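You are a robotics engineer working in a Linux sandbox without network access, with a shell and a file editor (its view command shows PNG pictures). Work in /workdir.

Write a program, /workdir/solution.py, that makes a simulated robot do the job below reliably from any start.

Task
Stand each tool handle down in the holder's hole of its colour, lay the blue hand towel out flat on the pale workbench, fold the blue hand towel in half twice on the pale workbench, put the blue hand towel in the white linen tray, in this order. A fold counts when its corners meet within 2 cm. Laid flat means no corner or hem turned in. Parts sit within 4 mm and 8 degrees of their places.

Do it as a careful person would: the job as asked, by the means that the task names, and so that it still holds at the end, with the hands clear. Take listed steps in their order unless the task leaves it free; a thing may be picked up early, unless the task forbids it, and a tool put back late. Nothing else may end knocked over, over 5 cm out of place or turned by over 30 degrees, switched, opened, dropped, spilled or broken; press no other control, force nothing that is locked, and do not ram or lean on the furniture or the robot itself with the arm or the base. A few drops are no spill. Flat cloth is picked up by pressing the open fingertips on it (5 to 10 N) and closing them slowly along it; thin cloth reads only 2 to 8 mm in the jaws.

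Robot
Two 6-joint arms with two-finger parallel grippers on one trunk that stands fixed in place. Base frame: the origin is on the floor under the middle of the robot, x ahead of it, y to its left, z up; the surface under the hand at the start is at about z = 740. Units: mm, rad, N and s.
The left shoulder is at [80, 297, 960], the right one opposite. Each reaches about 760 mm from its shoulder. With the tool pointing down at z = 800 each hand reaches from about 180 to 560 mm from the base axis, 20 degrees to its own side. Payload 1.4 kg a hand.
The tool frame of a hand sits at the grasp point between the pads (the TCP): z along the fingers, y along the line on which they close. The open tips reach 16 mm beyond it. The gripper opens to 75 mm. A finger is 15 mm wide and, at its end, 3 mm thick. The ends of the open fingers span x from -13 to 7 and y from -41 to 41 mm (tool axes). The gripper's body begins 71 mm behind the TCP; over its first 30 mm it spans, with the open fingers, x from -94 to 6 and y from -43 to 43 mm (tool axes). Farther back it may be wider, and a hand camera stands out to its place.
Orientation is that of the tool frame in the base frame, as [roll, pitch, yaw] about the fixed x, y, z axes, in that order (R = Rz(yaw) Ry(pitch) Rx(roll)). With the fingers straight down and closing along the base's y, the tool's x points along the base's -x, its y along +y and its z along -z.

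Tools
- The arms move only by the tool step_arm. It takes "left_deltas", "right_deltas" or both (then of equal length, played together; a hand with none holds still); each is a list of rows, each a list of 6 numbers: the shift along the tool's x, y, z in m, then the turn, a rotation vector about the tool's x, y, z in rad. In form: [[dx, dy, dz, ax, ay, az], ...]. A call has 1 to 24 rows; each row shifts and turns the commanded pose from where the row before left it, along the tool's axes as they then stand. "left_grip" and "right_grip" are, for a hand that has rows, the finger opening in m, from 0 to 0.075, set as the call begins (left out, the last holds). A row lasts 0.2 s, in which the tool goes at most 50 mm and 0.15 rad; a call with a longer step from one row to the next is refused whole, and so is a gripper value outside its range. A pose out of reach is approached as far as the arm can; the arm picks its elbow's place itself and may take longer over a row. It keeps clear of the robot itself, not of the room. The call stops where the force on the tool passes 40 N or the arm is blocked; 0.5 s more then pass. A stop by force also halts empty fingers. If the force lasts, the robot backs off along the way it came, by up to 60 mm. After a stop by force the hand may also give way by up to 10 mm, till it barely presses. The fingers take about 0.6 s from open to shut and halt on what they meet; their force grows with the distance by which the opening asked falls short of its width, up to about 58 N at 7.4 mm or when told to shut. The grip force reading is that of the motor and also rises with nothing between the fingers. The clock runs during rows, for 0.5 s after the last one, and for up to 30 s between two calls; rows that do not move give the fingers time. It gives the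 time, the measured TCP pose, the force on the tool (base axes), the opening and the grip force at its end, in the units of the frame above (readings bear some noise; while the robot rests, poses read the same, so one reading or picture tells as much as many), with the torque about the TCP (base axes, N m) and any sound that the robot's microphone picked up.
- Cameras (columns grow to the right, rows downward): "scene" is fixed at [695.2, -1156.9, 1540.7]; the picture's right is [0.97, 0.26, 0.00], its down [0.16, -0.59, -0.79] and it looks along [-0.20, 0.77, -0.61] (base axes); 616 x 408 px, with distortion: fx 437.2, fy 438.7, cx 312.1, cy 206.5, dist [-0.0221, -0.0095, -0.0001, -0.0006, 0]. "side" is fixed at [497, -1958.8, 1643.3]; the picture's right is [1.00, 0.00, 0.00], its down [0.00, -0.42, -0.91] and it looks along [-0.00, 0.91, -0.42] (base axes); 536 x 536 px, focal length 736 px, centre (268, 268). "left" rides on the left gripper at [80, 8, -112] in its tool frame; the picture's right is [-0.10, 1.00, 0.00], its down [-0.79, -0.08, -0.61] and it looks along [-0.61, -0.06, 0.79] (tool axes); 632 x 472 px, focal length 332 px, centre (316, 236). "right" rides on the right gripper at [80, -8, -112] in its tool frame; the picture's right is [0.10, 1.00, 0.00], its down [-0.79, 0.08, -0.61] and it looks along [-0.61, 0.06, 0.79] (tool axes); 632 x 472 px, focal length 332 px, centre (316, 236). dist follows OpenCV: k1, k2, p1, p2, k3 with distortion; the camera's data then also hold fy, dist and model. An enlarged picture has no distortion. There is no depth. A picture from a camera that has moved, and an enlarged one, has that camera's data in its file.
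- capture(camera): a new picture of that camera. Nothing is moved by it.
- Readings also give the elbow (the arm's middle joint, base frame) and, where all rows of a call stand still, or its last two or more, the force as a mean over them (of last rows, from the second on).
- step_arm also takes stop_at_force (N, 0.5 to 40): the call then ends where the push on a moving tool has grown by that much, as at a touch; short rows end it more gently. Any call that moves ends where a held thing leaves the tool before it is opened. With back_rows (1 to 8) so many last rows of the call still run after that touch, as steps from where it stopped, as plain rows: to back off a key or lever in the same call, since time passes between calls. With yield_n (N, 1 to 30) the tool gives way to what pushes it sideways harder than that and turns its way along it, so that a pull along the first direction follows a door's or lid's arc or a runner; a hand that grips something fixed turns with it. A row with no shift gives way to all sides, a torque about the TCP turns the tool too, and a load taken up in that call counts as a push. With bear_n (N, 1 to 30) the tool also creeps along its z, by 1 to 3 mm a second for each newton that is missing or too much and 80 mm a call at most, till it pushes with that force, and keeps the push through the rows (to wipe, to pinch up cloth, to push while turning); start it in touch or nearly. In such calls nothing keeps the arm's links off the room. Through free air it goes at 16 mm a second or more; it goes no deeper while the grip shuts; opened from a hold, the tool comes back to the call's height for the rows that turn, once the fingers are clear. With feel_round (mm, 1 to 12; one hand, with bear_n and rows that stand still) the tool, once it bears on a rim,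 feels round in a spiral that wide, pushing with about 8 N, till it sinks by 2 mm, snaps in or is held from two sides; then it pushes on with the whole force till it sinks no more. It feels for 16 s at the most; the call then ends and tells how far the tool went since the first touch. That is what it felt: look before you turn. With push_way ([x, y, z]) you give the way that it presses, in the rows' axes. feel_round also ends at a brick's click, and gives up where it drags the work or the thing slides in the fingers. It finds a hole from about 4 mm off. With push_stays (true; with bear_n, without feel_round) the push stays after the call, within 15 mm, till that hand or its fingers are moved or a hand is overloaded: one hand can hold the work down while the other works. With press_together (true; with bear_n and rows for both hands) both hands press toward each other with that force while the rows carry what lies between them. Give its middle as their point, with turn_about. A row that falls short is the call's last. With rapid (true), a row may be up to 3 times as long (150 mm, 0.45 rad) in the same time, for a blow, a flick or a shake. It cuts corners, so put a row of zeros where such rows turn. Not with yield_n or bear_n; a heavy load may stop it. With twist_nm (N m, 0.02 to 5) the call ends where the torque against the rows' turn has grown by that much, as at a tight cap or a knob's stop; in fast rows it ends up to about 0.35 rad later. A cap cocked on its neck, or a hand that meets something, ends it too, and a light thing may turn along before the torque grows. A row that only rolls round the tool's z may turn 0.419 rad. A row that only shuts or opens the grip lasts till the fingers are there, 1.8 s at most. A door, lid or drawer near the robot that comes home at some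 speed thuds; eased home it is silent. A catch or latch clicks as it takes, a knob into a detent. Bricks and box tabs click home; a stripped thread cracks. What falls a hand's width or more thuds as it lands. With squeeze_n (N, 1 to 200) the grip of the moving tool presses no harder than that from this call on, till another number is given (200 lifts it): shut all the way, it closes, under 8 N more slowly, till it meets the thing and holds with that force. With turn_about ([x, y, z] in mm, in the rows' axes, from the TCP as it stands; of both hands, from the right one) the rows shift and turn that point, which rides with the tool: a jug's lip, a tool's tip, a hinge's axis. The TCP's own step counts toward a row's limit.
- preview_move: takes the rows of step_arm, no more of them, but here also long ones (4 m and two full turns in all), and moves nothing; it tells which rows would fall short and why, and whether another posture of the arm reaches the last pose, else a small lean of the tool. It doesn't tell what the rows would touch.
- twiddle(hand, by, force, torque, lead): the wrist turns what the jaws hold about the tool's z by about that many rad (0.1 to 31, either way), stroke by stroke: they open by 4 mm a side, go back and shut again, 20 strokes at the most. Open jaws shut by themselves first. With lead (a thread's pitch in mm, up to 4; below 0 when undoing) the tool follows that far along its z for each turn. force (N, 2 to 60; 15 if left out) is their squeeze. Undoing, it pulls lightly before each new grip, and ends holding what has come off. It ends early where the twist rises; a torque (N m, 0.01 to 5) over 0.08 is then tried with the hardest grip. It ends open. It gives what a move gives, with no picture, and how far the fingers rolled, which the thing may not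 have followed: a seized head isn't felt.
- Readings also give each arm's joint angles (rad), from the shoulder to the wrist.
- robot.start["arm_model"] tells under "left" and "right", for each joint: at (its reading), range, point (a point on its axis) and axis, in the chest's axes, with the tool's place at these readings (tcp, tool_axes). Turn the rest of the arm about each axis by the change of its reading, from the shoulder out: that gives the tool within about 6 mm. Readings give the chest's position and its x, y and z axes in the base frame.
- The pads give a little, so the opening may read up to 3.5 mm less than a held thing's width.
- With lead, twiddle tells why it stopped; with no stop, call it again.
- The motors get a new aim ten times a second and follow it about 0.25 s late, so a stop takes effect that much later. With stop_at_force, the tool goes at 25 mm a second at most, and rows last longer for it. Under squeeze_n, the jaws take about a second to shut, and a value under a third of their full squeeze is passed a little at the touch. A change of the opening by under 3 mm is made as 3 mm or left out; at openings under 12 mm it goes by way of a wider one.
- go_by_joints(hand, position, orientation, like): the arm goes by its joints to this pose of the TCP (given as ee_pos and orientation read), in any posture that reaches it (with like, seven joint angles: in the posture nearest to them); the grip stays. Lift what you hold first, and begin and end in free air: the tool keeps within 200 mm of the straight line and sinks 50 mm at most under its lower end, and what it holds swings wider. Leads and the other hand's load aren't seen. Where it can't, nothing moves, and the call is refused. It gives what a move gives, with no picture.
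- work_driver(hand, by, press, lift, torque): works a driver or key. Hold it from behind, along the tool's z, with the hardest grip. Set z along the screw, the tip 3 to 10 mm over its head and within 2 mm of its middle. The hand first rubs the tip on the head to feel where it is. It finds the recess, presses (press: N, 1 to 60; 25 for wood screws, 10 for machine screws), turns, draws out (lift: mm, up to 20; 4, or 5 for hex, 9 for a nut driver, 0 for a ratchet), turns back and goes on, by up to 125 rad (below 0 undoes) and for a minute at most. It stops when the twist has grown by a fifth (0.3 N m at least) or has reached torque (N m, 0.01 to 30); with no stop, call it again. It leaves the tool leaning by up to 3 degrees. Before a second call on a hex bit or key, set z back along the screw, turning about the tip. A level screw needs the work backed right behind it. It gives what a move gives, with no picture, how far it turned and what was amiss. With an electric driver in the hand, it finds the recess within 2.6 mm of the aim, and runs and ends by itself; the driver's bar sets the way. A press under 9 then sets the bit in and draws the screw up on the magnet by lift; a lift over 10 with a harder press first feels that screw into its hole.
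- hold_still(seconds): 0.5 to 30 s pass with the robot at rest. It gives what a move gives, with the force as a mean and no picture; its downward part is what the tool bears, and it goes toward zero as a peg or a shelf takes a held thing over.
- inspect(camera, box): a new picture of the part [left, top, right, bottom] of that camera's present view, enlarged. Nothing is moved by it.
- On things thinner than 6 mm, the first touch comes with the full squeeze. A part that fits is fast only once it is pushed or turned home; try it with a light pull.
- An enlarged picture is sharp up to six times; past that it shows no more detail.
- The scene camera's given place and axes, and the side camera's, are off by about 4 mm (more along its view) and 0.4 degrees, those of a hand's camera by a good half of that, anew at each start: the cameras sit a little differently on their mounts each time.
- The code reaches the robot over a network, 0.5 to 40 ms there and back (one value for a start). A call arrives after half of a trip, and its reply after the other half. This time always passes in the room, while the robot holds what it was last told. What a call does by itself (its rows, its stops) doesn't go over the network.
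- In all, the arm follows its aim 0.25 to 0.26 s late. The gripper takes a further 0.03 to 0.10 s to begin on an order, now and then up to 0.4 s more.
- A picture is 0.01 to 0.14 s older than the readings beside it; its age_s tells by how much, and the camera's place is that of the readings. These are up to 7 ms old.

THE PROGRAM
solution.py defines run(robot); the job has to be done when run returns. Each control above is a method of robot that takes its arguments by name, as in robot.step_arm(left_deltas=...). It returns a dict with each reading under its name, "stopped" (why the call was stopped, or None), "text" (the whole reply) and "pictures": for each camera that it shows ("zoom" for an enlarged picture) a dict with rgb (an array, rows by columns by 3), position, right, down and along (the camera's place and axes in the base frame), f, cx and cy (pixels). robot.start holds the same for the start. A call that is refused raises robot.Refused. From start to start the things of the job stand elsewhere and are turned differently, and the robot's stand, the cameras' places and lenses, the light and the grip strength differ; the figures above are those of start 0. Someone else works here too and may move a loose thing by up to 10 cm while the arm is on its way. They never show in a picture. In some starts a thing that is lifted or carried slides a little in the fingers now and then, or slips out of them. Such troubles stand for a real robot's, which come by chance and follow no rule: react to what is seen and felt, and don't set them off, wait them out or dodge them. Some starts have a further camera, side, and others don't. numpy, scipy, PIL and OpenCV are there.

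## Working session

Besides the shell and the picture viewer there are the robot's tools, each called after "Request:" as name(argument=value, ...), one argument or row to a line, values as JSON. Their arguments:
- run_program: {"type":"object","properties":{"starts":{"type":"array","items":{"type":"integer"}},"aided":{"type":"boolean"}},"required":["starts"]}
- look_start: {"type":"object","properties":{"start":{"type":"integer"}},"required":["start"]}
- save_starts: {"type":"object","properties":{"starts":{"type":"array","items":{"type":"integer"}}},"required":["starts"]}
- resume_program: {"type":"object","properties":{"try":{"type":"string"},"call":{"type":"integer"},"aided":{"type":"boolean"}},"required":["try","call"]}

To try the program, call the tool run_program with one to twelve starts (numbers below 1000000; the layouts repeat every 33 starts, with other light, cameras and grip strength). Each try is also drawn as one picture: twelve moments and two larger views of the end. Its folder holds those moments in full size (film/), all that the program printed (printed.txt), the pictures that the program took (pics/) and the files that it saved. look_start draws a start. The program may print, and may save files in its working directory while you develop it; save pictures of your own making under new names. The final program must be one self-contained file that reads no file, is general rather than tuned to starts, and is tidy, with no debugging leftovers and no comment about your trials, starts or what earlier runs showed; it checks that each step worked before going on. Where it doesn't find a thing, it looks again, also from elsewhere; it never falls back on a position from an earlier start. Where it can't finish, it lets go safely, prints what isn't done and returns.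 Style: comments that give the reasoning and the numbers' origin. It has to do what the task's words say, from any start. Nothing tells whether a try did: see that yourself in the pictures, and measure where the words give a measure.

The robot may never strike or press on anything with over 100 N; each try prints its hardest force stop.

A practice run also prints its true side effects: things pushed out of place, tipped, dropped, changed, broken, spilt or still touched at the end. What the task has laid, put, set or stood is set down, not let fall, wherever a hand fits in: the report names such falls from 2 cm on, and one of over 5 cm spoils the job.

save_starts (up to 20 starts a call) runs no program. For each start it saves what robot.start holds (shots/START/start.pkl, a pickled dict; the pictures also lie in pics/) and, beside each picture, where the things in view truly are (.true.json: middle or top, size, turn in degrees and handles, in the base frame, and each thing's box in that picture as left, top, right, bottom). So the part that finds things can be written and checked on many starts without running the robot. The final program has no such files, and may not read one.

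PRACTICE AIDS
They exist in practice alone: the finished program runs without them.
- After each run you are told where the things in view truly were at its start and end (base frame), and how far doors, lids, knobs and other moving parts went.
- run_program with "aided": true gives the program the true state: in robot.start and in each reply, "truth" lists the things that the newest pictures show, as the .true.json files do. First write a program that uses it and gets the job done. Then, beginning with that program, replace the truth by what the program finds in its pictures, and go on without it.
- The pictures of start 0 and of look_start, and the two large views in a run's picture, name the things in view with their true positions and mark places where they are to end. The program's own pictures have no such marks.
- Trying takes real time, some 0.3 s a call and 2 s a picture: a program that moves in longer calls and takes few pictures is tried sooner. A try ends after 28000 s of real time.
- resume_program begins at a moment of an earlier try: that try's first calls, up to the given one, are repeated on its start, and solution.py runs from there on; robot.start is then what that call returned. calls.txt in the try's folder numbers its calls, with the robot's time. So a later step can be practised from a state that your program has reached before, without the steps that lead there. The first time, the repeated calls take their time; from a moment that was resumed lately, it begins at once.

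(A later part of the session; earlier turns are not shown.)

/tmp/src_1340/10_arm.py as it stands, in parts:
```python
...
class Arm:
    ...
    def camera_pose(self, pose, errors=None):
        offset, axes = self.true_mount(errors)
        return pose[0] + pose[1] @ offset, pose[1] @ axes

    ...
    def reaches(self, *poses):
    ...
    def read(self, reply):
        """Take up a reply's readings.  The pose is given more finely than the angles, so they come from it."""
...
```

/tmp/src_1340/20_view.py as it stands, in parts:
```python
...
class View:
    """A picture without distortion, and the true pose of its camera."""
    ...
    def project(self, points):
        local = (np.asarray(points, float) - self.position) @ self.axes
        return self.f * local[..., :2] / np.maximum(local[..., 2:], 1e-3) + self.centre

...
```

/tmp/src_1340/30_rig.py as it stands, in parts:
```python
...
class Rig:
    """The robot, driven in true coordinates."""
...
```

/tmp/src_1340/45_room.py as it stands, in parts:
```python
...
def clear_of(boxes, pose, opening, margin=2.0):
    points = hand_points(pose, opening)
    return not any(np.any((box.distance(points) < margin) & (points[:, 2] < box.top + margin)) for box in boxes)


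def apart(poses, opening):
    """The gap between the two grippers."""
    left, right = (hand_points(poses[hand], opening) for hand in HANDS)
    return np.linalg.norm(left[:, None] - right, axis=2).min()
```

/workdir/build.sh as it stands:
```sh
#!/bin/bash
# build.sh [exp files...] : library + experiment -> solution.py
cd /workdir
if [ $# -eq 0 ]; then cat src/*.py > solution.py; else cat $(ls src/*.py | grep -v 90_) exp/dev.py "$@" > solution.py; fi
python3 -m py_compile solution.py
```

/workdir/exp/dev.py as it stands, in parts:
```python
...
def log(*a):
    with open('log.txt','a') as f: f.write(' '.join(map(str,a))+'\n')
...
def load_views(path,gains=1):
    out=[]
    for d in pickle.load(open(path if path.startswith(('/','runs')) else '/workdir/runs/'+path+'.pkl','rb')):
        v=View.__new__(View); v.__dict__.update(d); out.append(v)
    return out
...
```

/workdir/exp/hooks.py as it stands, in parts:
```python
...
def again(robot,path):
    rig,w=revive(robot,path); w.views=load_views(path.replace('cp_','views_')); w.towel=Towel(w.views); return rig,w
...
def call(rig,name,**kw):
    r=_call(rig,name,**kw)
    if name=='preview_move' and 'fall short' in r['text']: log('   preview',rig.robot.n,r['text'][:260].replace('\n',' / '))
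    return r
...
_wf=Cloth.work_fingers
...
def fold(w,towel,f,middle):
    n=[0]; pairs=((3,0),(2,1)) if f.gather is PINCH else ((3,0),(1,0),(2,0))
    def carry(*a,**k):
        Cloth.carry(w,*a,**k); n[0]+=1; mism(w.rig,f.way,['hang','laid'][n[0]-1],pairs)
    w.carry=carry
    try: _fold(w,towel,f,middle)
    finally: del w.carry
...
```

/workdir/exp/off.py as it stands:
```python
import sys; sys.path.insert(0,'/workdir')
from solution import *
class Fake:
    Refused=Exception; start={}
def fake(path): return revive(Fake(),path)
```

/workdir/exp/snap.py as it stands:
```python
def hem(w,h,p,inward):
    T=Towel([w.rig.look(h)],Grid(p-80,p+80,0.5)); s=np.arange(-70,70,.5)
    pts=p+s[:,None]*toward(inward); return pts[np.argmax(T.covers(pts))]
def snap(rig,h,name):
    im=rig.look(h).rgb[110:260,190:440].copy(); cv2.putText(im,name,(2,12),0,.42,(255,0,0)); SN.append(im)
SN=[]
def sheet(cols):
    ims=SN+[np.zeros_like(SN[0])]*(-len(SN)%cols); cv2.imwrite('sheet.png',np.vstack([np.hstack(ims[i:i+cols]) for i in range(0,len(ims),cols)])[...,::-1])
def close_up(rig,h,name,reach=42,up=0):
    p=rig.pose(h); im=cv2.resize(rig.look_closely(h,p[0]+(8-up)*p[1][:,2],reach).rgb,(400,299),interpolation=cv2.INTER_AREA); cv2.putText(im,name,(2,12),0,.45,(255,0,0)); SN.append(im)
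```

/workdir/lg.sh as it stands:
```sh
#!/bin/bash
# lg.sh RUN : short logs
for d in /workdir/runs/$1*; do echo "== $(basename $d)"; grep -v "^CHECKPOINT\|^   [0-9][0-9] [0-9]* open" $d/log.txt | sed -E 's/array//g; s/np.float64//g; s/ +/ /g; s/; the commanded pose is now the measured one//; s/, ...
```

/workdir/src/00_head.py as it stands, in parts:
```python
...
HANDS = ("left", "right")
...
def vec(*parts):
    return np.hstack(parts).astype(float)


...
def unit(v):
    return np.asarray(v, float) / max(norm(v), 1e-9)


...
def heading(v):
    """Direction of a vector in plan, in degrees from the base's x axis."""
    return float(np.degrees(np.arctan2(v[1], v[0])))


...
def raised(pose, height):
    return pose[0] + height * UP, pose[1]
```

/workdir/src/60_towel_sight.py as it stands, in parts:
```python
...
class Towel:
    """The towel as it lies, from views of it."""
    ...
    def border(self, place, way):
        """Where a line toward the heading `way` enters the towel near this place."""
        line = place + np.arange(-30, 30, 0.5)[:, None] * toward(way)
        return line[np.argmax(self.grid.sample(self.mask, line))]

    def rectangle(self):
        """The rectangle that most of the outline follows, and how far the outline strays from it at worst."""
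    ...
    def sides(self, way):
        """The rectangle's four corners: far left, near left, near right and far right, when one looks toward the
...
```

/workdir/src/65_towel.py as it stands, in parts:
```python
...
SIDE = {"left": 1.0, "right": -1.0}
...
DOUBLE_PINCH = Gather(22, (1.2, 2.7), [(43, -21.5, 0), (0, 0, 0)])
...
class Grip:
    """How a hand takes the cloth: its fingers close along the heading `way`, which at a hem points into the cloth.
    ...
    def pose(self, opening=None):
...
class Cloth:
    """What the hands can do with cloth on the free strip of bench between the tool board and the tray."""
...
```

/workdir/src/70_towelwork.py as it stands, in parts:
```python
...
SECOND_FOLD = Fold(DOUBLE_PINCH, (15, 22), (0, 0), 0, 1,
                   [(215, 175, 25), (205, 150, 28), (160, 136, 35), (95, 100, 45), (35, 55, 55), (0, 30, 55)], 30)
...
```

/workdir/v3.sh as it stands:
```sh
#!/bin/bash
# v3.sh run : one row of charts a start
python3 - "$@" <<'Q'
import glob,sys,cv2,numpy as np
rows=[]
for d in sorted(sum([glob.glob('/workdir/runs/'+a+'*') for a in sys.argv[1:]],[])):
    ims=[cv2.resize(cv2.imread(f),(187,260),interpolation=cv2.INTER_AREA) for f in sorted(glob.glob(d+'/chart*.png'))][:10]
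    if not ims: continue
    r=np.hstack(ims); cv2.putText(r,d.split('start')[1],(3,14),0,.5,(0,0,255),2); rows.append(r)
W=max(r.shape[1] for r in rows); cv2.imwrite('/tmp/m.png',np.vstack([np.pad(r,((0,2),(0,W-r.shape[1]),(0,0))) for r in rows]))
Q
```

Request:
run_program(
  starts=[453,440,444],
  aided=true,
)

```text
start 453: the program ran to its end; ended at 302 s after 207 calls; force stops 0; side effects: none; picture: runs/122_start453/film.png
truly, at the start (base frame, mm): clay tool holder middle [512.0, 240.0, 771.0], turned -90.0 degrees; red round brush middle [252.0, 245.0, 767.0], turned 135.0 degrees; blue flat brush middle [297.0, 246.0, 767.0], turned 135.0 degrees; green loop tool middle [342.0, 243.0, 767.0], turned 134.0 degrees; yellow ball tool middle [387.0, 245.0, 767.0], turned 139.0 degrees; black paddle tool middle [432.0, 244.0, 767.0], turned 137.0 degrees; blue hand towel middle [371.0, -158.0, 757.0], its own corners [[438.0, -135.0, 741.0], [466.0, -221.0, 789.0], [339.0, -273.0, 741.0], [176.0, -81.0, 734.0]], 35% lying open; pale workbench top [532.0, -150.0, 740.0], turned -90.0 degrees; kit tray top [400.0, -524.0, 744.0], turned -95.0 degrees; tool rest middle [342.0, 274.0, 757.0], turned -90.0 degrees; tool board middle [387.0, 240.0, 744.0], turned -90.0 degrees
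truly, at the end (base frame, mm): clay tool holder middle [512.0, 240.0, 771.0], turned -90.0 degrees; red round brush middle [252.0, 245.0, 767.0], turned 135.0 degrees; blue flat brush middle [297.0, 246.0, 767.0], turned 135.0 degrees; green loop tool middle [342.0, 243.0, 767.0], turned 134.0 degrees; yellow ball tool middle [387.0, 245.0, 767.0], turned 139.0 degrees; black paddle tool middle [432.0, 244.0, 767.0], turned 137.0 degrees; blue hand towel middle [437.0, -93.0, 742.0], its own corners [[253.0, -106.0, 741.0], [501.0, -264.0, 741.0], [501.0, -270.0, 741.0], [249.0, -111.0, 741.0]], 50% lying open; pale workbench top [532.0, -150.0, 740.0], turned -90.0 degrees; kit tray top [400.0, -524.0, 744.0], turned -95.0 degrees; tool board middle [387.0, 240.0, 744.0], turned -90.0 degrees; tool rest middle [342.0, 274.0, 757.0], turned -90.0 degrees

start 440: the program ran to its end; ended at 324 s after 233 calls; force stops 0; side effects: none; picture: runs/122_start440/film.png
truly, at the start (base frame, mm): clay tool holder middle [512.0, 340.0, 771.0], turned -90.0 degrees; red round brush middle [252.0, 345.0, 767.0], turned 135.0 degrees; blue flat brush middle [297.0, 346.0, 767.0], turned 135.0 degrees; green loop tool middle [342.0, 343.0, 767.0], turned 134.0 degrees; yellow ball tool middle [387.0, 345.0, 767.0], turned 139.0 degrees; black paddle tool middle [432.0, 344.0, 767.0], turned 137.0 degrees; blue hand towel middle [371.0, -58.0, 757.0], its own corners [[438.0, -35.0, 741.0], [466.0, -121.0, 789.0], [339.0, -173.0, 741.0], [176.0, 19.0, 734.0]], 35% lying open; pale workbench top [532.0, -50.0, 740.0], turned -90.0 degrees; kit tray top [385.0, -486.0, 744.0], turned -96.0 degrees; tool rest middle [342.0, 374.0, 757.0],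 turned -90.0 degrees; tool board middle [387.0, 340.0, 744.0], turned -90.0 degrees
truly, at the end (base frame, mm): clay tool holder middle [512.0, 340.0, 771.0], turned -90.0 degrees; red round brush middle [252.0, 345.0, 767.0], turned 135.0 degrees; blue flat brush middle [297.0, 346.0, 767.0], turned 135.0 degrees; green loop tool middle [342.0, 343.0, 767.0], turned 134.0 degrees; yellow ball tool middle [387.0, 345.0, 767.0], turned 139.0 degrees; black paddle tool middle [432.0, 344.0, 767.0], turned 137.0 degrees; blue hand towel middle [367.0, -480.0, 749.0], its own corners [[250.0, -535.0, 746.0], [251.0, -539.0, 746.0], [245.0, -536.0, 747.0], [249.0, -533.0, 745.0]], 26% lying open; pale workbench top [532.0, -50.0, 740.0], turned -90.0 degrees; kit tray top [385.0, -486.0, 744.0], turned -96.0 degrees; tool rest middle [342.0, 374.0, 757.0], turned -90.0 degrees; tool board middle [387.0, 340.0, 744.0], turned -90.0 degrees; white linen tray middle [385.0, -486.0, 755.0], turned -96.0 degrees; teal t-shirt middle [733.0, -475.0, 770.0], its own corners (two of the hem, then the upper outer ends) [[684.0, -537.0, 741.0], [763.0, -501.0, 747.0], [806.0, -523.0, 741.0], [628.0, -486.0, 741.0]], the middle of its top edge [790.0, -399.0, 742.0], 18% lying open

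start 444: the program ran to its end; ended at 389 s after 282 calls; force stops 1, the hardest at 40 N; side effects: none; picture: runs/122_start444/film.png
truly, at the start (base frame, mm): clay tool holder middle [562.0, 240.0, 771.0], turned -90.0 degrees; red round brush middle [302.0, 245.0, 767.0], turned 135.0 degrees; blue flat brush middle [347.0, 246.0, 767.0], turned 135.0 degrees; green loop tool middle [392.0, 243.0, 767.0], turned 134.0 degrees; yellow ball tool middle [437.0, 245.0, 767.0], turned 139.0 degrees; black paddle tool middle [482.0, 244.0, 767.0], turned 137.0 degrees; blue hand towel middle [421.0, -158.0, 757.0], its own corners [[488.0, -135.0, 741.0], [516.0, -221.0, 789.0], [389.0, -272.0, 741.0], [226.0, -81.0, 734.0]], 35% lying open; pale workbench top [582.0, -150.0, 740.0], turned -90.0 degrees; kit tray top [478.0, -478.0, 744.0], turned -101.0 degrees; tool rest middle [392.0, 274.0, 757.0], turned -90.0 degrees; tool board middle [437.0, 240.0, 744.0], turned -90.0 degrees
truly, at the end (base frame, mm): clay tool holder middle [562.0, 240.0, 771.0], turned -90.0 degrees; red round brush middle [302.0, 245.0, 767.0], turned 135.0 degrees; blue flat brush middle [347.0, 246.0, 767.0], turned 135.0 degrees; green loop tool middle [392.0, 243.0, 767.0], turned 134.0 degrees; yellow ball tool middle [437.0, 245.0, 767.0], turned 139.0 degrees; black paddle tool middle [482.0, 244.0, 767.0], turned 137.0 degrees; blue hand towel middle [471.0, -465.0, 748.0], its own corners [[340.0, -514.0, 745.0], [358.0, -517.0, 749.0], [346.0, -497.0, 750.0], [340.0, -499.0, 745.0]], 27% lying open; pale workbench top [582.0, -150.0, 740.0], turned -90.0 degrees; kit tray top [478.0, -478.0, 744.0], turned -101.0 degrees; tool rest middle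 [392.0, 274.0, 757.0], turned -90.0 degrees; tool board middle [437.0, 240.0, 744.0], turned -90.0 degrees; white linen tray middle [478.0, -478.0, 755.0], turned -101.0 degrees; teal t-shirt middle [779.0, -566.0, 770.0], its own corners (two of the hem, then the upper outer ends) [[809.0, -492.0, 741.0], [743.0, -550.0, 747.0], [696.0, -541.0, 741.0], [877.0, -525.0, 741.0]], the middle of its top edge [747.0, -655.0, 742.0], 18% lying open
```

```bash
cd /workdir; ./lg.sh 122 170; ./v3.sh 122
```

```text
== 122_start440
PRINT calibrated: pictures agree within 1.14 mm
edge 190.5 limit 242.58092190444916 tray (([ 397.3, -490.7]), -5.710594177246094)
 34 [[438, -35], [466, -121, 789], [339, -173], [176, 19, 734]] open 0.35 top 802.0 pairs 268 145 spread 327
 52 [[438, -36], [465, -120, 789], [223, -86], [358, 173]] open 0.38 top 792.0 pairs 224 249 spread 316
 take [(([353., 167.]), -45, -90.0, 8), (([235., -66.]), -13, 90.0, 8)]
 fingers 37.2@8/36.9@9 31.0@10/31.3@10 25.1@11/25.1@12 18.6@11/18.9@11 10.8@10/10.8@11 2.2@10/3.4@11 2.2@-1/2.8@-3
 held [2.2, 2.8]
 72 taken [[438, -36], [465, -119, 789], [227, -93, 767], [350, 169, 764]] open 0.37 top 792.0 pairs 224 240 spread 311
 93 [[693, 180], [689, -108], [220, -106], [228, 189]] open 0.99 top 752.0 pairs 465 469 spread 553
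 114 [[693, 180], [689, -108], [215, -106], [224, 190]] open 0.99 top 747.0 pairs 469 474 spread 557
 take [(([462., 178.]), 0, -90.0, 8), (([459., -86.]), 0, 90.0, 8)]
 fingers 36.9@6/36.9@6 32.2@9/31.3@9 25.4@10/22.9@10 18.6@10/18.0@11 13.0@12/13.3@11 1.9@11/2.5@11 1.9@-3/2.5@-2
 held [1.9, 2.5]
 130 taken [[665, 180], [663, -109], [233, -109], [238, 188]] open 0.92 top 770.0 pairs 427 430 spread 520
 133 hang [-1 4 3] [-20 -11 3] pitch [-6, 6]
 137 laid [-9 0 0] [-10 -5 0] pitch [-11, 19]
 149 [[249, -31], [504, -172], [503, -183], [244, -38]] open 0.51 top 756.0 pairs 9 11 spread 297
 take [(([488., 92.]), -28, -90.0, 8), (([393., -86.]), -28, 90.0, 13)]
 ! 166 ['stopped in row 1 (right hand): the held thing left the tool']
 fingers 35.3@21/35.3@22 29.8@21/29.8@22 25.4@23/25.1@22 18.9@2/18.9@1 19.2@10/18.9@14 14.3@19/13.3@19 4.3@20/4.3@23 4.3@4/4.0@-3
 held [4.3, 4.0]
 172 taken [[265, -36], [491, -168], [490, -174], [264, -40]] open 0.46 top 765.0 pairs 4 6 spread 264
 lopsided [-3, 5]
 177 hang [ 1 -3 1] [3 3 1] [15 -2 3] pitch [20, 22]
 181 laid [-2 -3 -1] [2 4 1] [ 0 -4 3] pitch [51, 51]
 193 [[507, -91], [509, -87], [507, -95], [505, -94]] open 0.27 top 759.0 pairs 4 8 spread 8
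 tray [ 399.5 -481.6] -5
 198 tray [[507, -91], [509, -87], [507, -95], [505, -94]] open 0.27 top 759.0 pairs 4 8 spread 8
 take [(([460., -91.]), 92, 270.0, 8)]
 ! 212 ['stopped in row 3 (right hand): the held thing left the tool']
 ! 216 ['stopped in row 2 (right hand): the held thing left the tool']
 ! 218 ['stopped in row 2 (right hand): the held thing left the tool']
 fingers 38.4@9 32.5@15 26.0@14 19.5@2 20.1@9 15.2@1 15.2@9 8.1@15 7.4@0
 held [7.4]
 222 taken [[501, -80, 751], [501, -83, 757], [500, -86, 765], [499, -81]] open 0.24 top 778.0 pairs 5 9 spread 20
 tray [ 397.9 -481.2] -5
 233 tray [[250, -535], [251, -539], [245, -536], [249, -533]] open 0.26 top 771.0 pairs 2 7 spread 7
PRINT left over []
== 122_start444
PRINT calibrated: pictures agree within 0.77 mm
edge 228.0 limit 133.66443938419712 tray (([ 472.1, -481. ]), -11.205947875976562)
 34 [[488, -135], [516, -221, 789], [389, -272], [226, -81, 734]] open 0.35 top 802.0 pairs 268 145 spread 327
 58 [[488, -137], [516, -219, 789], [286, -193], [400, 67]] open 0.37 top 792.0 pairs 222 236 spread 312
 take [(([387., 50.]), -22, -90.0, 8), (([ 283., -179.]), -9, 90.0, 8)]
 fingers 37.1@6/37.0@9 31.4@11/31.0@11 23.2@10/24.8@10 19.1@12/18.3@10 13.0@11/12.7@12 1.6@11/2.2@12 1.5@-2/2.2@-2
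 held [1.5, 2.2]
 77 taken [[488, -137], [515, -219, 789], [289, -196, 768], [388, 46, 771]] open 0.37 top 793.0 pairs 211 228 spread 294
 98 [[721, 73], [715, -218], [251, -218], [245, 74]] open 0.99 top 754.0 pairs 476 464 spread 553
 118 [[721, 73], [715, -218], [242, -217], [244, 74]] open 0.99 top 746.0 pairs 477 473 spread 560
 take [(([480., 61.]), -1, -90.0, 8), (([ 473., -200.]), -1, 90.0, 8)]
 fingers 36.9@6/36.9@6 31.0@8/30.9@10 24.8@8/24.8@11 19.1@10/18.9@11 13.2@11/13.1@10 2.1@11/2.2@11 2.1@-1/2.2@-1
 held [2.1, 2.2]
 136 taken [[694, 72], [686, -220], [261, -217], [266, 76]] open 0.9 top 766.0 pairs 428 425 spread 521
 140 hang [-11 1 1] [-21 -7 4] pitch [-12, 6]
 144 laid [-11 -4 0] [-12 -4 0] pitch [-11, 13]
 156 [[258, -103], [510, -253], [507, -265], [255, -114]] open 0.51 top 756.0 pairs 11 12 spread 297
 take [(([489., -1.]), -31, -90.0, 8), (([ 386., -172.]), -31, 90.0, 13)]
 ! 172 ['stopped in row 3 (right hand): the held thing left the tool']
 fingers 36.9@17/35.9@23 31.4@1/30.6@1 30.8@9/30.7@15 25.4@18/25.2@22 19.2@20/19.1@24 12.8@20/12.5@24 0.0@21/3.4@24 0.0@8/3.3@0
 held [43.2, 43.1]
 192 taken [[241, -119], [486, -245], [491, -254], [247, -125]] open 0.49 top 757.0 pairs 8 10 spread 284
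PRINT the towel: the fingers have missed the cloth, or a layer of it
 205 [[241, -119], [491, -240], [496, -248], [246, -125]] open 0.49 top 758.0 pairs 8 9 spread 286
 take [(([460., 12.]), -27, -90.0, 13), (([ 373., -165.]), -27, 90.0, 13)]
 fingers 42.8@10/43.0@17 36.9@18/36.4@23 29.4@19/31.0@24 25.2@22/25.0@23 18.9@23/19.0@23 13.1@24/11.4@25 3.0@24/8.4@25 3.0@8/3.3@-3
 held [3.0, 3.3]
 225 taken [[234, -113], [473, -238], [452, -241], [242, -121]] open 0.46 top 765.0 pairs 11 21 spread 270
 lopsided [-17, -5]
 ! 229 ['stops so far: 1, the hardest at 40 N', 'stopped (left hand): the force on the tool passed its limit at 40 N (the readings are from after the stop)']
 230 hang [-31 22 15] [13 23 2] [23 25 10] pitch [11, 18]
 234 laid [-16 -1 1] [-4 24 2] [-21 8 4] pitch [50, 50]
 246 [[519, -211], [515, -187], [499, -202], [502, -212]] open 0.27 top 763.0 pairs 17 22 spread 28
 tray [ 471.7 -480.7] -11
 251 tray [[519, -211], [515, -187], [499, -202], [502, -212]] open 0.27 top 763.0 pairs 17 22 spread 28
 take [(([ 454., -206.]), 88, 270.0, 8)]
 ! 263 ['stops so far: 1, the hardest at 40 N', 'stopped in row 3 (right hand): the held thing left the tool']
 fingers 44.5@15 39.7@2 39.7@10 33.4@16 27.4@16 21.7@18 15.9@16 8.4@18 7.4@-1
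 held [7.4]
 271 taken [[507, -198, 771], [508, -182, 762], [500, -189, 767], [495, -197, 751]] open 0.25 top 778.0 pairs 23 12 spread 23
 tray [ 470.7 -480.9] -11
 282 tray [[340, -514], [358, -517], [346, -497, 750], [340, -499]] open 0.27 top 763.0 pairs 15 23 spread 26
PRINT left over []
== 122_start453
PRINT calibrated: pictures agree within 0.69 mm
edge 174.0 limit 132.41846368030073 tray (([ 390.5, -527.4]), -5.063621520996094)
 35 [[438, -135], [466, -221, 789], [339, -273], [176, -81, 734]] open 0.35 top 802.0 pairs 268 145 spread 327
 60 [[438, -138], [465, -219, 789], [249, -211], [330, 61]] open 0.36 top 793.0 pairs 226 221 spread 315
 take [(([317., 45.]), -20, -90.0, 8), (([ 241., -196.]), -8, 90.0, 8)]
 fingers 37.1@8/37.0@11 31.3@10/31.3@11 25.4@10/25.2@12 19.2@10/19.0@12 13.2@11/13.0@13 3.7@9/3.6@14 2.2@-2/2.2@-2
 held [2.2, 2.2]
 79 taken [[438, -137], [465, -219, 789], [250, -213, 771], [330, 62, 759]] open 0.36 top 792.0 pairs 227 216 spread 313
 101 [[708, 83], [710, -207], [244, -213], [243, 84]] open 0.98 top 755.0 pairs 465 466 spread 550
 125 [[708, 83], [710, -207], [235, -212], [234, 83]] open 1.0 top 748.0 pairs 474 475 spread 557
 take [(([465., 65.]), 0, -90.0, 8), (([ 462., -196.]), 0, 90.0, 8)]
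 fingers 37.3@6/37.0@6 30.8@8/31.1@8 25.0@8/24.7@9 19.3@11/19.0@10 13.0@11/13.2@11 2.2@11/3.7@11 2.2@-1/2.2@-2
 held [2.2, 2.2]
 142 taken [[686, 79], [678, -213], [257, -214], [257, 84]] open 0.91 top 769.0 pairs 429 421 spread 520
 146 hang [-2 7 4] [-27 -6 4] pitch [-12, 3]
 150 laid [-6 1 0] [-6 -4 0] pitch [-11, 7]
 163 [[253, -106], [501, -264], [501, -270], [249, -111]] open 0.5 top 757.0 pairs 6 6 spread 298
PRINT the towel: the hands can't get at the towel to fold it
 177 [[253, -106], [501, -264], [501, -270], [249, -111]] open 0.5 top 757.0 pairs 6 6 spread 298
PRINT the towel: the hands can't get at the towel to fold it
 191 [[253, -106], [501, -264], [501, -270], [249, -111]] open 0.5 top 757.0 pairs 6 6 spread 298
PRINT the towel: the hands can't get at the towel to fold it
 205 [[253, -106], [501, -264], [501, -270], [249, -111]] open 0.5 top 757.0 pairs 6 6 spread 298
PRINT the towel: the hands can't get at the towel to fold it
PRINT left over ['fold the towel twice', 'put the towel in the tray']
```

```bash
cd /workdir; ls runs/122_start444/pics | sed -n 1,200p | tr '\n' ' '; grep -n "" runs/122_start444/calls.txt | sed -n 158,200p | cut -c1-150
```

```text
000_left.json 000_left.png 000_right.json 000_right.png 000_scene.json 000_scene.png 000_side.json 000_side.png 002_left.json 002_left.png 003_right.json 003_right.png 006_left.json 006_left.png 007_right.json 007_right.png 009_left.json 009_left.png 010_right.json 010_right.png 012_left.json 012_left.png 013_right.json 013_right.png 016_left.json 016_left.png 017_right.json 017_right.png 019_left.json 019_left.png 020_right.json 020_right.png 023_left.json 023_left.png 024_right.json 024_right.png 026_left.json 026_left.png 027_right.json 027_right.png 031_left.json 031_left.png 032_right.json 032_right.png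 035_left.json 035_left.png 036_right.json 036_right.png 038_left.json 038_left.png 039_right.json 039_right.png 045_left.json 045_left.png 061_left.json 061_left.png 062_right.json 062_right.png 064_left.json 064_left.png 065_right.json 065_right.png 067_left.json 067_left.png 068_right.json 068_right.png 072_left.json 072_left.png 073_right.json 073_right.png 091_zoom.json 091_zoom.png 092_zoom.json 092_zoom.png 109_left.json 109_left.png 110_right.json 110_right.png 113_left.json 113_left.png 114_right.json 114_right.png 116_left.json 116_left.png 117_right.json 117_right.png 121_left.json 121_left.png 122_right.json 122_right.png 132_left.json 132_left.png 133_right.json 133_right.png 135_left.json 135_left.png 136_right.json 136_right.png 138_left.json 138_left.png 139_right.json 139_right.png 144_left.json 144_left.png 145_right.json 145_right.png 159_zoom.json 159_zoom.png 160_zoom.json 160_zoom.png 165_right.json 165_right.png 169_right.json 169_right.png 175_left.json 175_left.png 176_right.json 176_right.png 178_left.json 178_left.png 179_right.json 179_right.png 181_left.json 181_left.png 182_right.json 182_right.png 187_left.json 187_left.png 188_right.json 188_right.png 221_zoom.json 221_zoom.png 222_zoom.json 222_zoom.png 229_left.json 229_left.png 230_right.json 230_right.png 232_left.json 232_left.png 233_right.json 233_right.png 235_left.json 235_left.png 236_right.json 236_right.png 241_left.json 241_left.png 242_right.json 242_right.png 257_zoom.json 257_zoom.png 258_zoom.json 258_zoom.png 259_left.json 259_left.png 260_right.json 260_right.png 263_right.json 263_right.png 268_right.json 268_right.png 273_left.json 273_left.png 274_right.json 274_right.png 276_left.json 276_left.png 277_right.json 277_right.png 279_left.json 279_left.png 280_right.json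 280_right.png 282_right.json 282_right.png 286_right.json 286_right.png 290_right.json 290_right.png 307_zoom.json 307_zoom.png 316_right.json 316_right.png 319_right.json 319_right.png 158:158 222.2 s step_arm
159:159 225.2 s hold_still
160:160 225.3 s capture
161:161 225.3 s capture
162:162 226.1 s step_arm
163:163 227.0 s step_arm
164:164 229.1 s hold_still
165:165 229.9 s step_arm
166:166 230.7 s step_arm
167:167 231.4 s step_arm
168:168 232.1 s step_arm
169:169 232.9 s step_arm
170:170 235.0 s step_arm
171:171 236.1 s step_arm
172:172 237.1 s step_arm
173:173 239.2 s step_arm
174:174 240.3 s step_arm
175:175 241.5 s step_arm
176:176 243.1 s step_arm
177:177 244.7 s step_arm
178:178 245.9 s step_arm
179:179 246.7 s step_arm
180:180 248.9 s hold_still
181:181 249.6 s step_arm
182:182 250.3 s step_arm
183:183 251.1 s step_arm
184:184 251.8 s step_arm
185:185 252.5 s step_arm
186:186 254.7 s step_arm
187:187 256.1 s step_arm
188:188 257.2 s step_arm
189:189 258.3 s step_arm
190:190 261.4 s hold_still
191:191 261.4 s inspect
192:192 261.4 s inspect
193:193 262.8 s step_arm
194:194 264.3 s step_arm
195:195 265.9 s step_arm
196:196 267.4 s step_arm
197:197 270.4 s hold_still
198:198 270.4 s capture
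199:199 270.5 s capture
200:200 273.5 s step_arm
```

View /workdir/runs/122_start444/sheet.png

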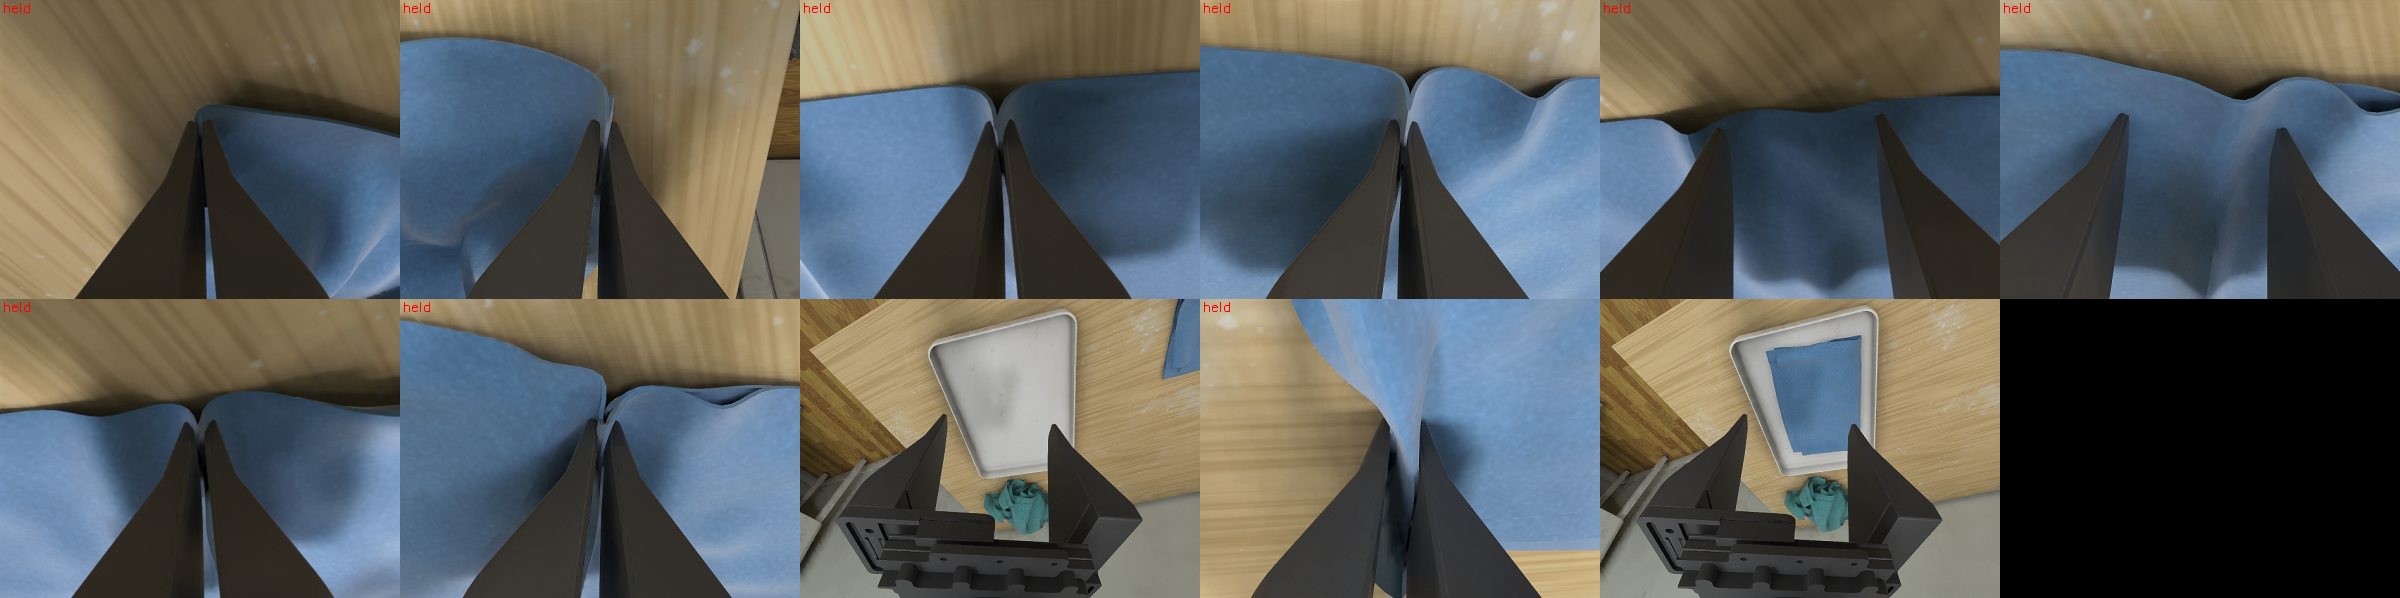

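```bash
cd /workdir; cat > /tmp/a.py <<'Q'
exec(open('/workdir/exp/off.py').read())
import builtins
P=builtins.print
rig,w=fake('122_start453/cp_05'); w.towel=T=Towel(load_views('122_start453/views_05'))
P([ (b.middle,b.half) for b in w.things], w.limit,w.edge)
fl,nl,nr,fr=T.sides(T.rectangle()[0].yaw); left,right=(fl+nl)/2,(fr+nr)/2; across=unit(left-right); lying=heading(across)-90
spots={h:(T.border(p,lying-90*SIDE[h])-SIDE[h]*i*across,lying) for h,p,i in zip(HANDS,(left,right),(15,22))}
P(spots,T.rectangle()[0].middle)
for h in HANDS:
  for sw in (0,8,-8,16,-16):
    row=[]
    for lean in (-24,-16,-8,0,8,13,18,24,30):
        g=Grip(*spots[h],sw-90*SIDE[h],lean,DOUBLE_PINCH); a=w.arms[h]
        row.append(('R' if a.reaches(g.pose()) else '-')+('r' if a.reaches(raised(g.pose(),75)) else '-')+('C' if clear_of(w.things,g.pose(),50,8) else '-'))
    P(h,sw,row)
for ll in (8,13,18,24,30):
    P(ll,[round(apart({'left':Grip(*spots['left'],-90,ll,DOUBLE_PINCH).pose(),'right':Grip(*spots['right'],90,lr,DOUBLE_PINCH).pose()},50)) for lr in (0,8,13,18,24)])
Q
python3 /tmp/a.py
```

```text
[(array([506.8, 237.4]), array([95., 30.])), (array([506.9, 309.4]), array([12., 12.])), (array([506.8, 273.4]), array([12., 12.])), (array([506.8, 237.4]), array([12., 12.])), (array([506.7, 201.4]), array([12., 12.])), (array([506.6, 165.4]), array([12., 12.]))] 132.41846368030073 174.0
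{'left': (array([486.2,  -7.7]), -32.48368324873812), 'right': (array([ 379.8, -174.7]), -32.48368324873812)} [431.1 -95.4]
left 0 ['--C', '--C', '--C', '--C', '--C', '--C', '--C', '--C', '--C']
left 8 ['--C', '--C', '--C', '--C', '--C', '--C', 'R-C', 'R-C', 'R-C']
left -8 ['--C', '--C', '--C', '--C', '--C', '--C', '--C', '--C', '--C']
left 16 ['--C', '--C', '--C', '--C', '--C', 'R--', 'R--', 'Rr-', 'Rr-']
left -16 ['RrC', 'RrC', 'R-C', 'R-C', '--C', '--C', '--C', '--C', '--C']
right 0 ['RrC', 'RrC', 'RrC', 'RrC', 'RrC', 'RrC', 'RrC', 'RrC', 'RrC']
right 8 ['RrC', 'RrC', 'RrC', 'RrC', 'RrC', 'RrC', 'RrC', 'RrC', 'RrC']
right -8 ['RrC', 'RrC', 'RrC', 'RrC', 'RrC', 'RrC', 'RrC', 'RrC', 'RrC']
right 16 ['RrC', 'RrC', 'RrC', 'RrC', 'RrC', 'RrC', 'RrC', 'RrC', 'RrC']
right -16 ['RrC', 'RrC', 'RrC', 'RrC', 'RrC', 'RrC', 'RrC', 'RrC', 'RrC']
8 [20, 29, 36, 45, 55]
13 [26, 36, 42, 50, 61]
18 [34, 45, 50, 57, 67]
24 [43, 55, 61, 67, 76]
30 [53, 66, 72, 78, 86]
```

```bash
cd /workdir; cat > /tmp/a.py <<'Q'
exec(open('/workdir/exp/off.py').read())
import builtins,sys,functools
P=builtins.print
def best(w,spot):
    a=w.arms['left']
    out=''
    for sw,lean in [(0,8),(0,4),(0,0),(0,-4),(8,8),(-8,8),(8,0),(-8,0),(-8,-8)]:
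        g=Grip(*spot,sw-90,lean,DOUBLE_PINCH)
        if clear_of(w.things,g.pose(),50,8) and a.reaches(g.pose()) and a.reaches(raised(g.pose(),40)): return '%3d/%-2d'%(sw,lean)
    return '   .  '
for path in ('122_start453/cp_05','122_start444/cp_05'):
  rig,w=fake(path); P(path,w.things[0].middle)
  for lying in (-25,-32):
    P(lying,'x',list(range(440,501,10)))
    for y in range(50,-41,-10):
        P('%4d'%y,*[best(w,(vec(x,y),lying)) for x in range(440,501,10)])
Q
python3 /tmp/a.py
```

```text
122_start453/cp_05 [506.8 237.4]
-25 x [440, 450, 460, 470, 480, 490, 500]
  50   0/-4   0/-4  -8/-8  -8/-8  -8/-8  -8/8    0/8 
  40   0/0    0/0   -8/-8  -8/-8  -8/8   -8/8    0/8 
  30   0/4    0/4    0/-4   0/-4   0/-4  -8/8     .  
  20   0/8    0/4    0/4    0/4    0/4    0/8     .  
  10   0/8    0/8    0/8    0/8    0/8     .      .  
   0   0/8    0/8    0/8    0/8     .      .      .  
 -10   0/8    0/8    0/8    0/8     .      .      .  
 -20   0/8    0/8    0/8     .      .      .      .  
 -30   0/8    0/8     .      .      .      .      .  
 -40   0/8     .      .      .      .      .      .  
-32 x [440, 450, 460, 470, 480, 490, 500]
  50   0/0   -8/-8  -8/-8  -8/8   -8/8    0/8    0/8 
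  40   0/0    0/-4   0/-4   0/-4   0/8    0/8    0/8 
  30   0/0    0/0    0/0    0/0    0/8    0/8   -8/8 
  20   0/4    0/4    0/4    0/4    0/8    0/8   -8/-8
  10   0/8    0/8    0/8    0/8    0/8   -8/0     .  
   0   0/8    0/8    0/8    0/8   -8/8     .      .  
 -10   0/8    0/8    0/8    0/8     .      .      .  
 -20   0/8    0/8    0/8     .      .      .      .  
 -30   0/8    0/8     .      .      .      .      .  
 -40   0/8     .      .      .      .      .      .  
122_start444/cp_05 [559.7 238.7]
-25 x [440, 450, 460, 470, 480, 490, 500]
  50   0/8    0/8    0/8    0/0    0/-4   0/-4   0/-4
  40   0/8    0/8    0/8    0/0    0/0    0/0    0/0 
  30   0/8    0/8    0/8    0/4    0/4    0/4    0/4 
  20   0/8    0/8    0/8    0/8    0/8    0/8    0/4 
  10   0/8    0/8    0/8    0/8    0/8    0/8    0/8 
   0   0/8    0/8    0/8    0/8    0/8    0/8    0/8 
 -10   0/8    0/8    0/8    0/8    0/8    0/8     .  
 -20   0/8    0/8    0/8    0/8    0/8     .      .  
 -30   0/8    0/8    0/8    0/8    0/8     .      .  
 -40   0/8    0/8    0/8    0/8     .      .      .  
-32 x [440, 450, 460, 470, 480, 490, 500]
  50   0/8    0/4    0/0    0/0    0/0    0/0   -8/-8
  40   0/8    0/8    0/8    0/8    0/8    0/0    0/-4
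  30   0/8    0/8    0/8    0/8    0/8    0/0    0/0 
  20   0/8    0/8    0/8    0/8    0/8    0/4    0/4 
  10   0/8    0/8    0/8    0/8    0/8    0/8    0/8 
   0   0/8    0/8    0/8    0/8    0/8    0/8    0/8 
 -10   0/8    0/8    0/8    0/8    0/8    0/8   -8/0 
 -20   0/8    0/8    0/8    0/8    0/8    0/8     .  
 -30   0/8    0/8    0/8    0/8    0/8     .      .  
 -40   0/8    0/8    0/8    0/8     .      .      .  
```

```bash
cd /workdir; cat > exp/t80.py <<'Q'
_call4=Rig.call
ON=[False]
def call4(rig,name,**kw):
    r=_call4(rig,name,**kw)
    if ON[0] and name=='step_arm' and 'bear_n' in kw:
        ON[0]=False
        log('   st',rig.robot.n,[(rig.pose(h)[0]+16*rig.pose(h)[1][:,2]).round(1) for h in HANDS],[rig.arms[h].opening for h in HANDS],[rig.arms[h].force.round() for h in HANDS])
        for h in HANDS:
            p=rig.pose(h); v=View(rig.arms[h].picture,rig.arms[h].camera_pose(p)); c=v.project(p[0]+8*p[1][:,2]); 
            im=rig.call('inspect',camera=h,box=[int(c[0]-110),int(c[1]-70),int(c[0]+110),int(c[1]+95)])['pictures']['zoom']['rgb'][...,:3]
            IM[h].append(cv2.resize(im,(280,210),interpolation=cv2.INTER_AREA))
        ON[0]=True
    return r
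IM={h:[] for h in HANDS}
Rig.call=call4
def main(robot):
    rig,w=again(robot,'122_start444/cp_05'); ON[0]=True
    def carry(*a,**k): raise RuntimeError('enough')
    Cloth.carry=carry
    def wf(w,g,o):
        if not o[0]: raise RuntimeError('missed')
        _wf(w,g,o)
    Cloth.work_fingers=wf
    try: w.fold(w.towel,SECOND_FOLD,vec(435,w.y-20))
    finally: cv2.imwrite('/workdir/runs/stages.png' if False else 'stages.png',np.vstack([np.hstack(IM[h]) for h in HANDS])[...,::-1])
Q
./build.sh exp/snap.py exp/hooks.py exp/t80.py; grep CHECKPOINT runs/122_start444/log.txt
```

```text
CHECKPOINT cal call 24 clock 21.6
CHECKPOINT 01 call 34 clock 47.3
CHECKPOINT 02 call 58 clock 79.8
CHECKPOINT 03 call 98 clock 136.0
CHECKPOINT 04 call 118 clock 156.7
CHECKPOINT 05 call 156 clock 215.5
CHECKPOINT 06 call 205 clock 275.2
CHECKPOINT 07 call 246 clock 330.3
```

Request:
resume_program(
  try="122_start444",
  call=156,
  aided=true,
)

```text
start 444: the program ran to its end; ended at 248 s after 41 calls; force stops 0; side effects: kit towel is still touched; picture: runs/123_start444/film.png
truly, at the start (base frame, mm): clay tool holder middle [562.0, 240.0, 771.0], turned -90.0 degrees; red round brush middle [302.0, 245.0, 767.0], turned 135.0 degrees; blue flat brush middle [347.0, 246.0, 767.0], turned 135.0 degrees; green loop tool middle [392.0, 243.0, 767.0], turned 134.0 degrees; yellow ball tool middle [437.0, 245.0, 767.0], turned 139.0 degrees; black paddle tool middle [482.0, 244.0, 767.0], turned 137.0 degrees; blue hand towel middle [421.0, -158.0, 757.0], its own corners [[488.0, -135.0, 741.0], [516.0, -221.0, 789.0], [389.0, -272.0, 741.0], [226.0, -81.0, 734.0]], 35% lying open; pale workbench top [582.0, -150.0, 740.0], turned -90.0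 degrees; kit tray top [478.0, -478.0, 744.0], turned -101.0 degrees; tool rest middle [392.0, 274.0, 757.0], turned -90.0 degrees; tool board middle [437.0, 240.0, 744.0], turned -90.0 degrees
truly, at the end (base frame, mm): clay tool holder middle [562.0, 240.0, 771.0], turned -90.0 degrees; red round brush middle [302.0, 245.0, 767.0], turned 135.0 degrees; blue flat brush middle [347.0, 246.0, 767.0], turned 135.0 degrees; green loop tool middle [392.0, 243.0, 767.0], turned 134.0 degrees; yellow ball tool middle [437.0, 245.0, 767.0], turned 139.0 degrees; black paddle tool middle [482.0, 244.0, 767.0], turned 137.0 degrees; blue hand towel middle [445.0, -89.0, 744.0], its own corners [[275.0, -113.0, 741.0], [496.0, -250.0, 741.0], [494.0, -257.0, 741.0], [277.0, -120.0, 741.0]], 45% lying open; pale workbench top [582.0, -150.0, 740.0], turned -90.0 degrees; kit tray top [478.0, -478.0, 744.0], turned -101.0 degrees; tool board middle [437.0, 240.0, 744.0], turned -90.0 degrees; tool rest middle [392.0, 274.0, 757.0], turned -90.0 degrees; white linen tray middle [478.0, -478.0, 755.0], turned -101.0 degrees
```

```bash
cd /workdir; d=$(ls -d runs/* | tail -1); cat $d/log.txt | sed 's/array//g' | cut -c1-200; cp $d/stages.png /tmp/m.png
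```

```text
  take [(([489.,  -1.]), -31, -90.0, 8), (([ 386., -172.]), -31, 90.0, 13)]
   st 168 [([493.9,  -6.7, 739. ]), ([ 387.4, -170.4,  744.9])] [43.3, 42.9] [([-7.,  6.,  8.]), ([-5., -3., 17.])]
   st 171 [([495.7,  -8.1, 738.4]), ([ 390.2, -169.9,  744.9])] [37.0, 36.2] [([ 1., -3., 17.]), ([-4., -2., 22.])]
   st 174 [([494.8,  -7.1, 738. ]), ([ 392.3, -169.5,  744.6])] [30.8, 30.8] [([ 1., -1., 19.]), ([-2., -1., 23.])]
   st 177 [([495.9,  -5.1, 738.2]), ([ 393.1, -168.3,  744.9])] [23.6, 24.4] [([ 0., -2., 21.]), ([-2., -2., 24.])]
   st 180 [([494.3,  -6.3, 737.7]), ([ 393.8, -167.9,  745.1])] [17.2, 19.4] [([-0.,  0., 22.]), ([-2., -2., 24.])]
   ! 183 ['stopped in row 2 (left hand): the held thing left the tool; the commanded pose is now the measured one']
   st 183 [([491.6,  -0.2, 743.7]), ([ 393.7, -167. ,  747.3])] [10.2, 13.0] [([-4.,  3., -0.]), ([-1., -1.,  1.])]
   st 186 [([507.1, -11.1, 739.6]), ([ 394.5, -165.4,  745.2])] [14.0, 13.1] [([-8.,  6., 10.]), ([-7., -4., 17.])]
   st 189 [([507.9, -12.8, 738.7]), ([ 396.4, -165.1,  745.2])] [4.1, 5.0] [([ 1., -2., 18.]), ([-3., -3., 22.])]
  held [3.2, 4.6]
   195 taken [[275, -113, 741], [496, -250, 741], [494, -257, 741], [277, -120, 741]] open 0.45 top 765.0 pairs 7 7 spread 262
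  lopsided [14, 9]
PRINT EXC RuntimeError('enough') [('main', 1947), ('fold', 1921), ('fold', 1574), ('carry', 1919), ('carry', 1941)]
```

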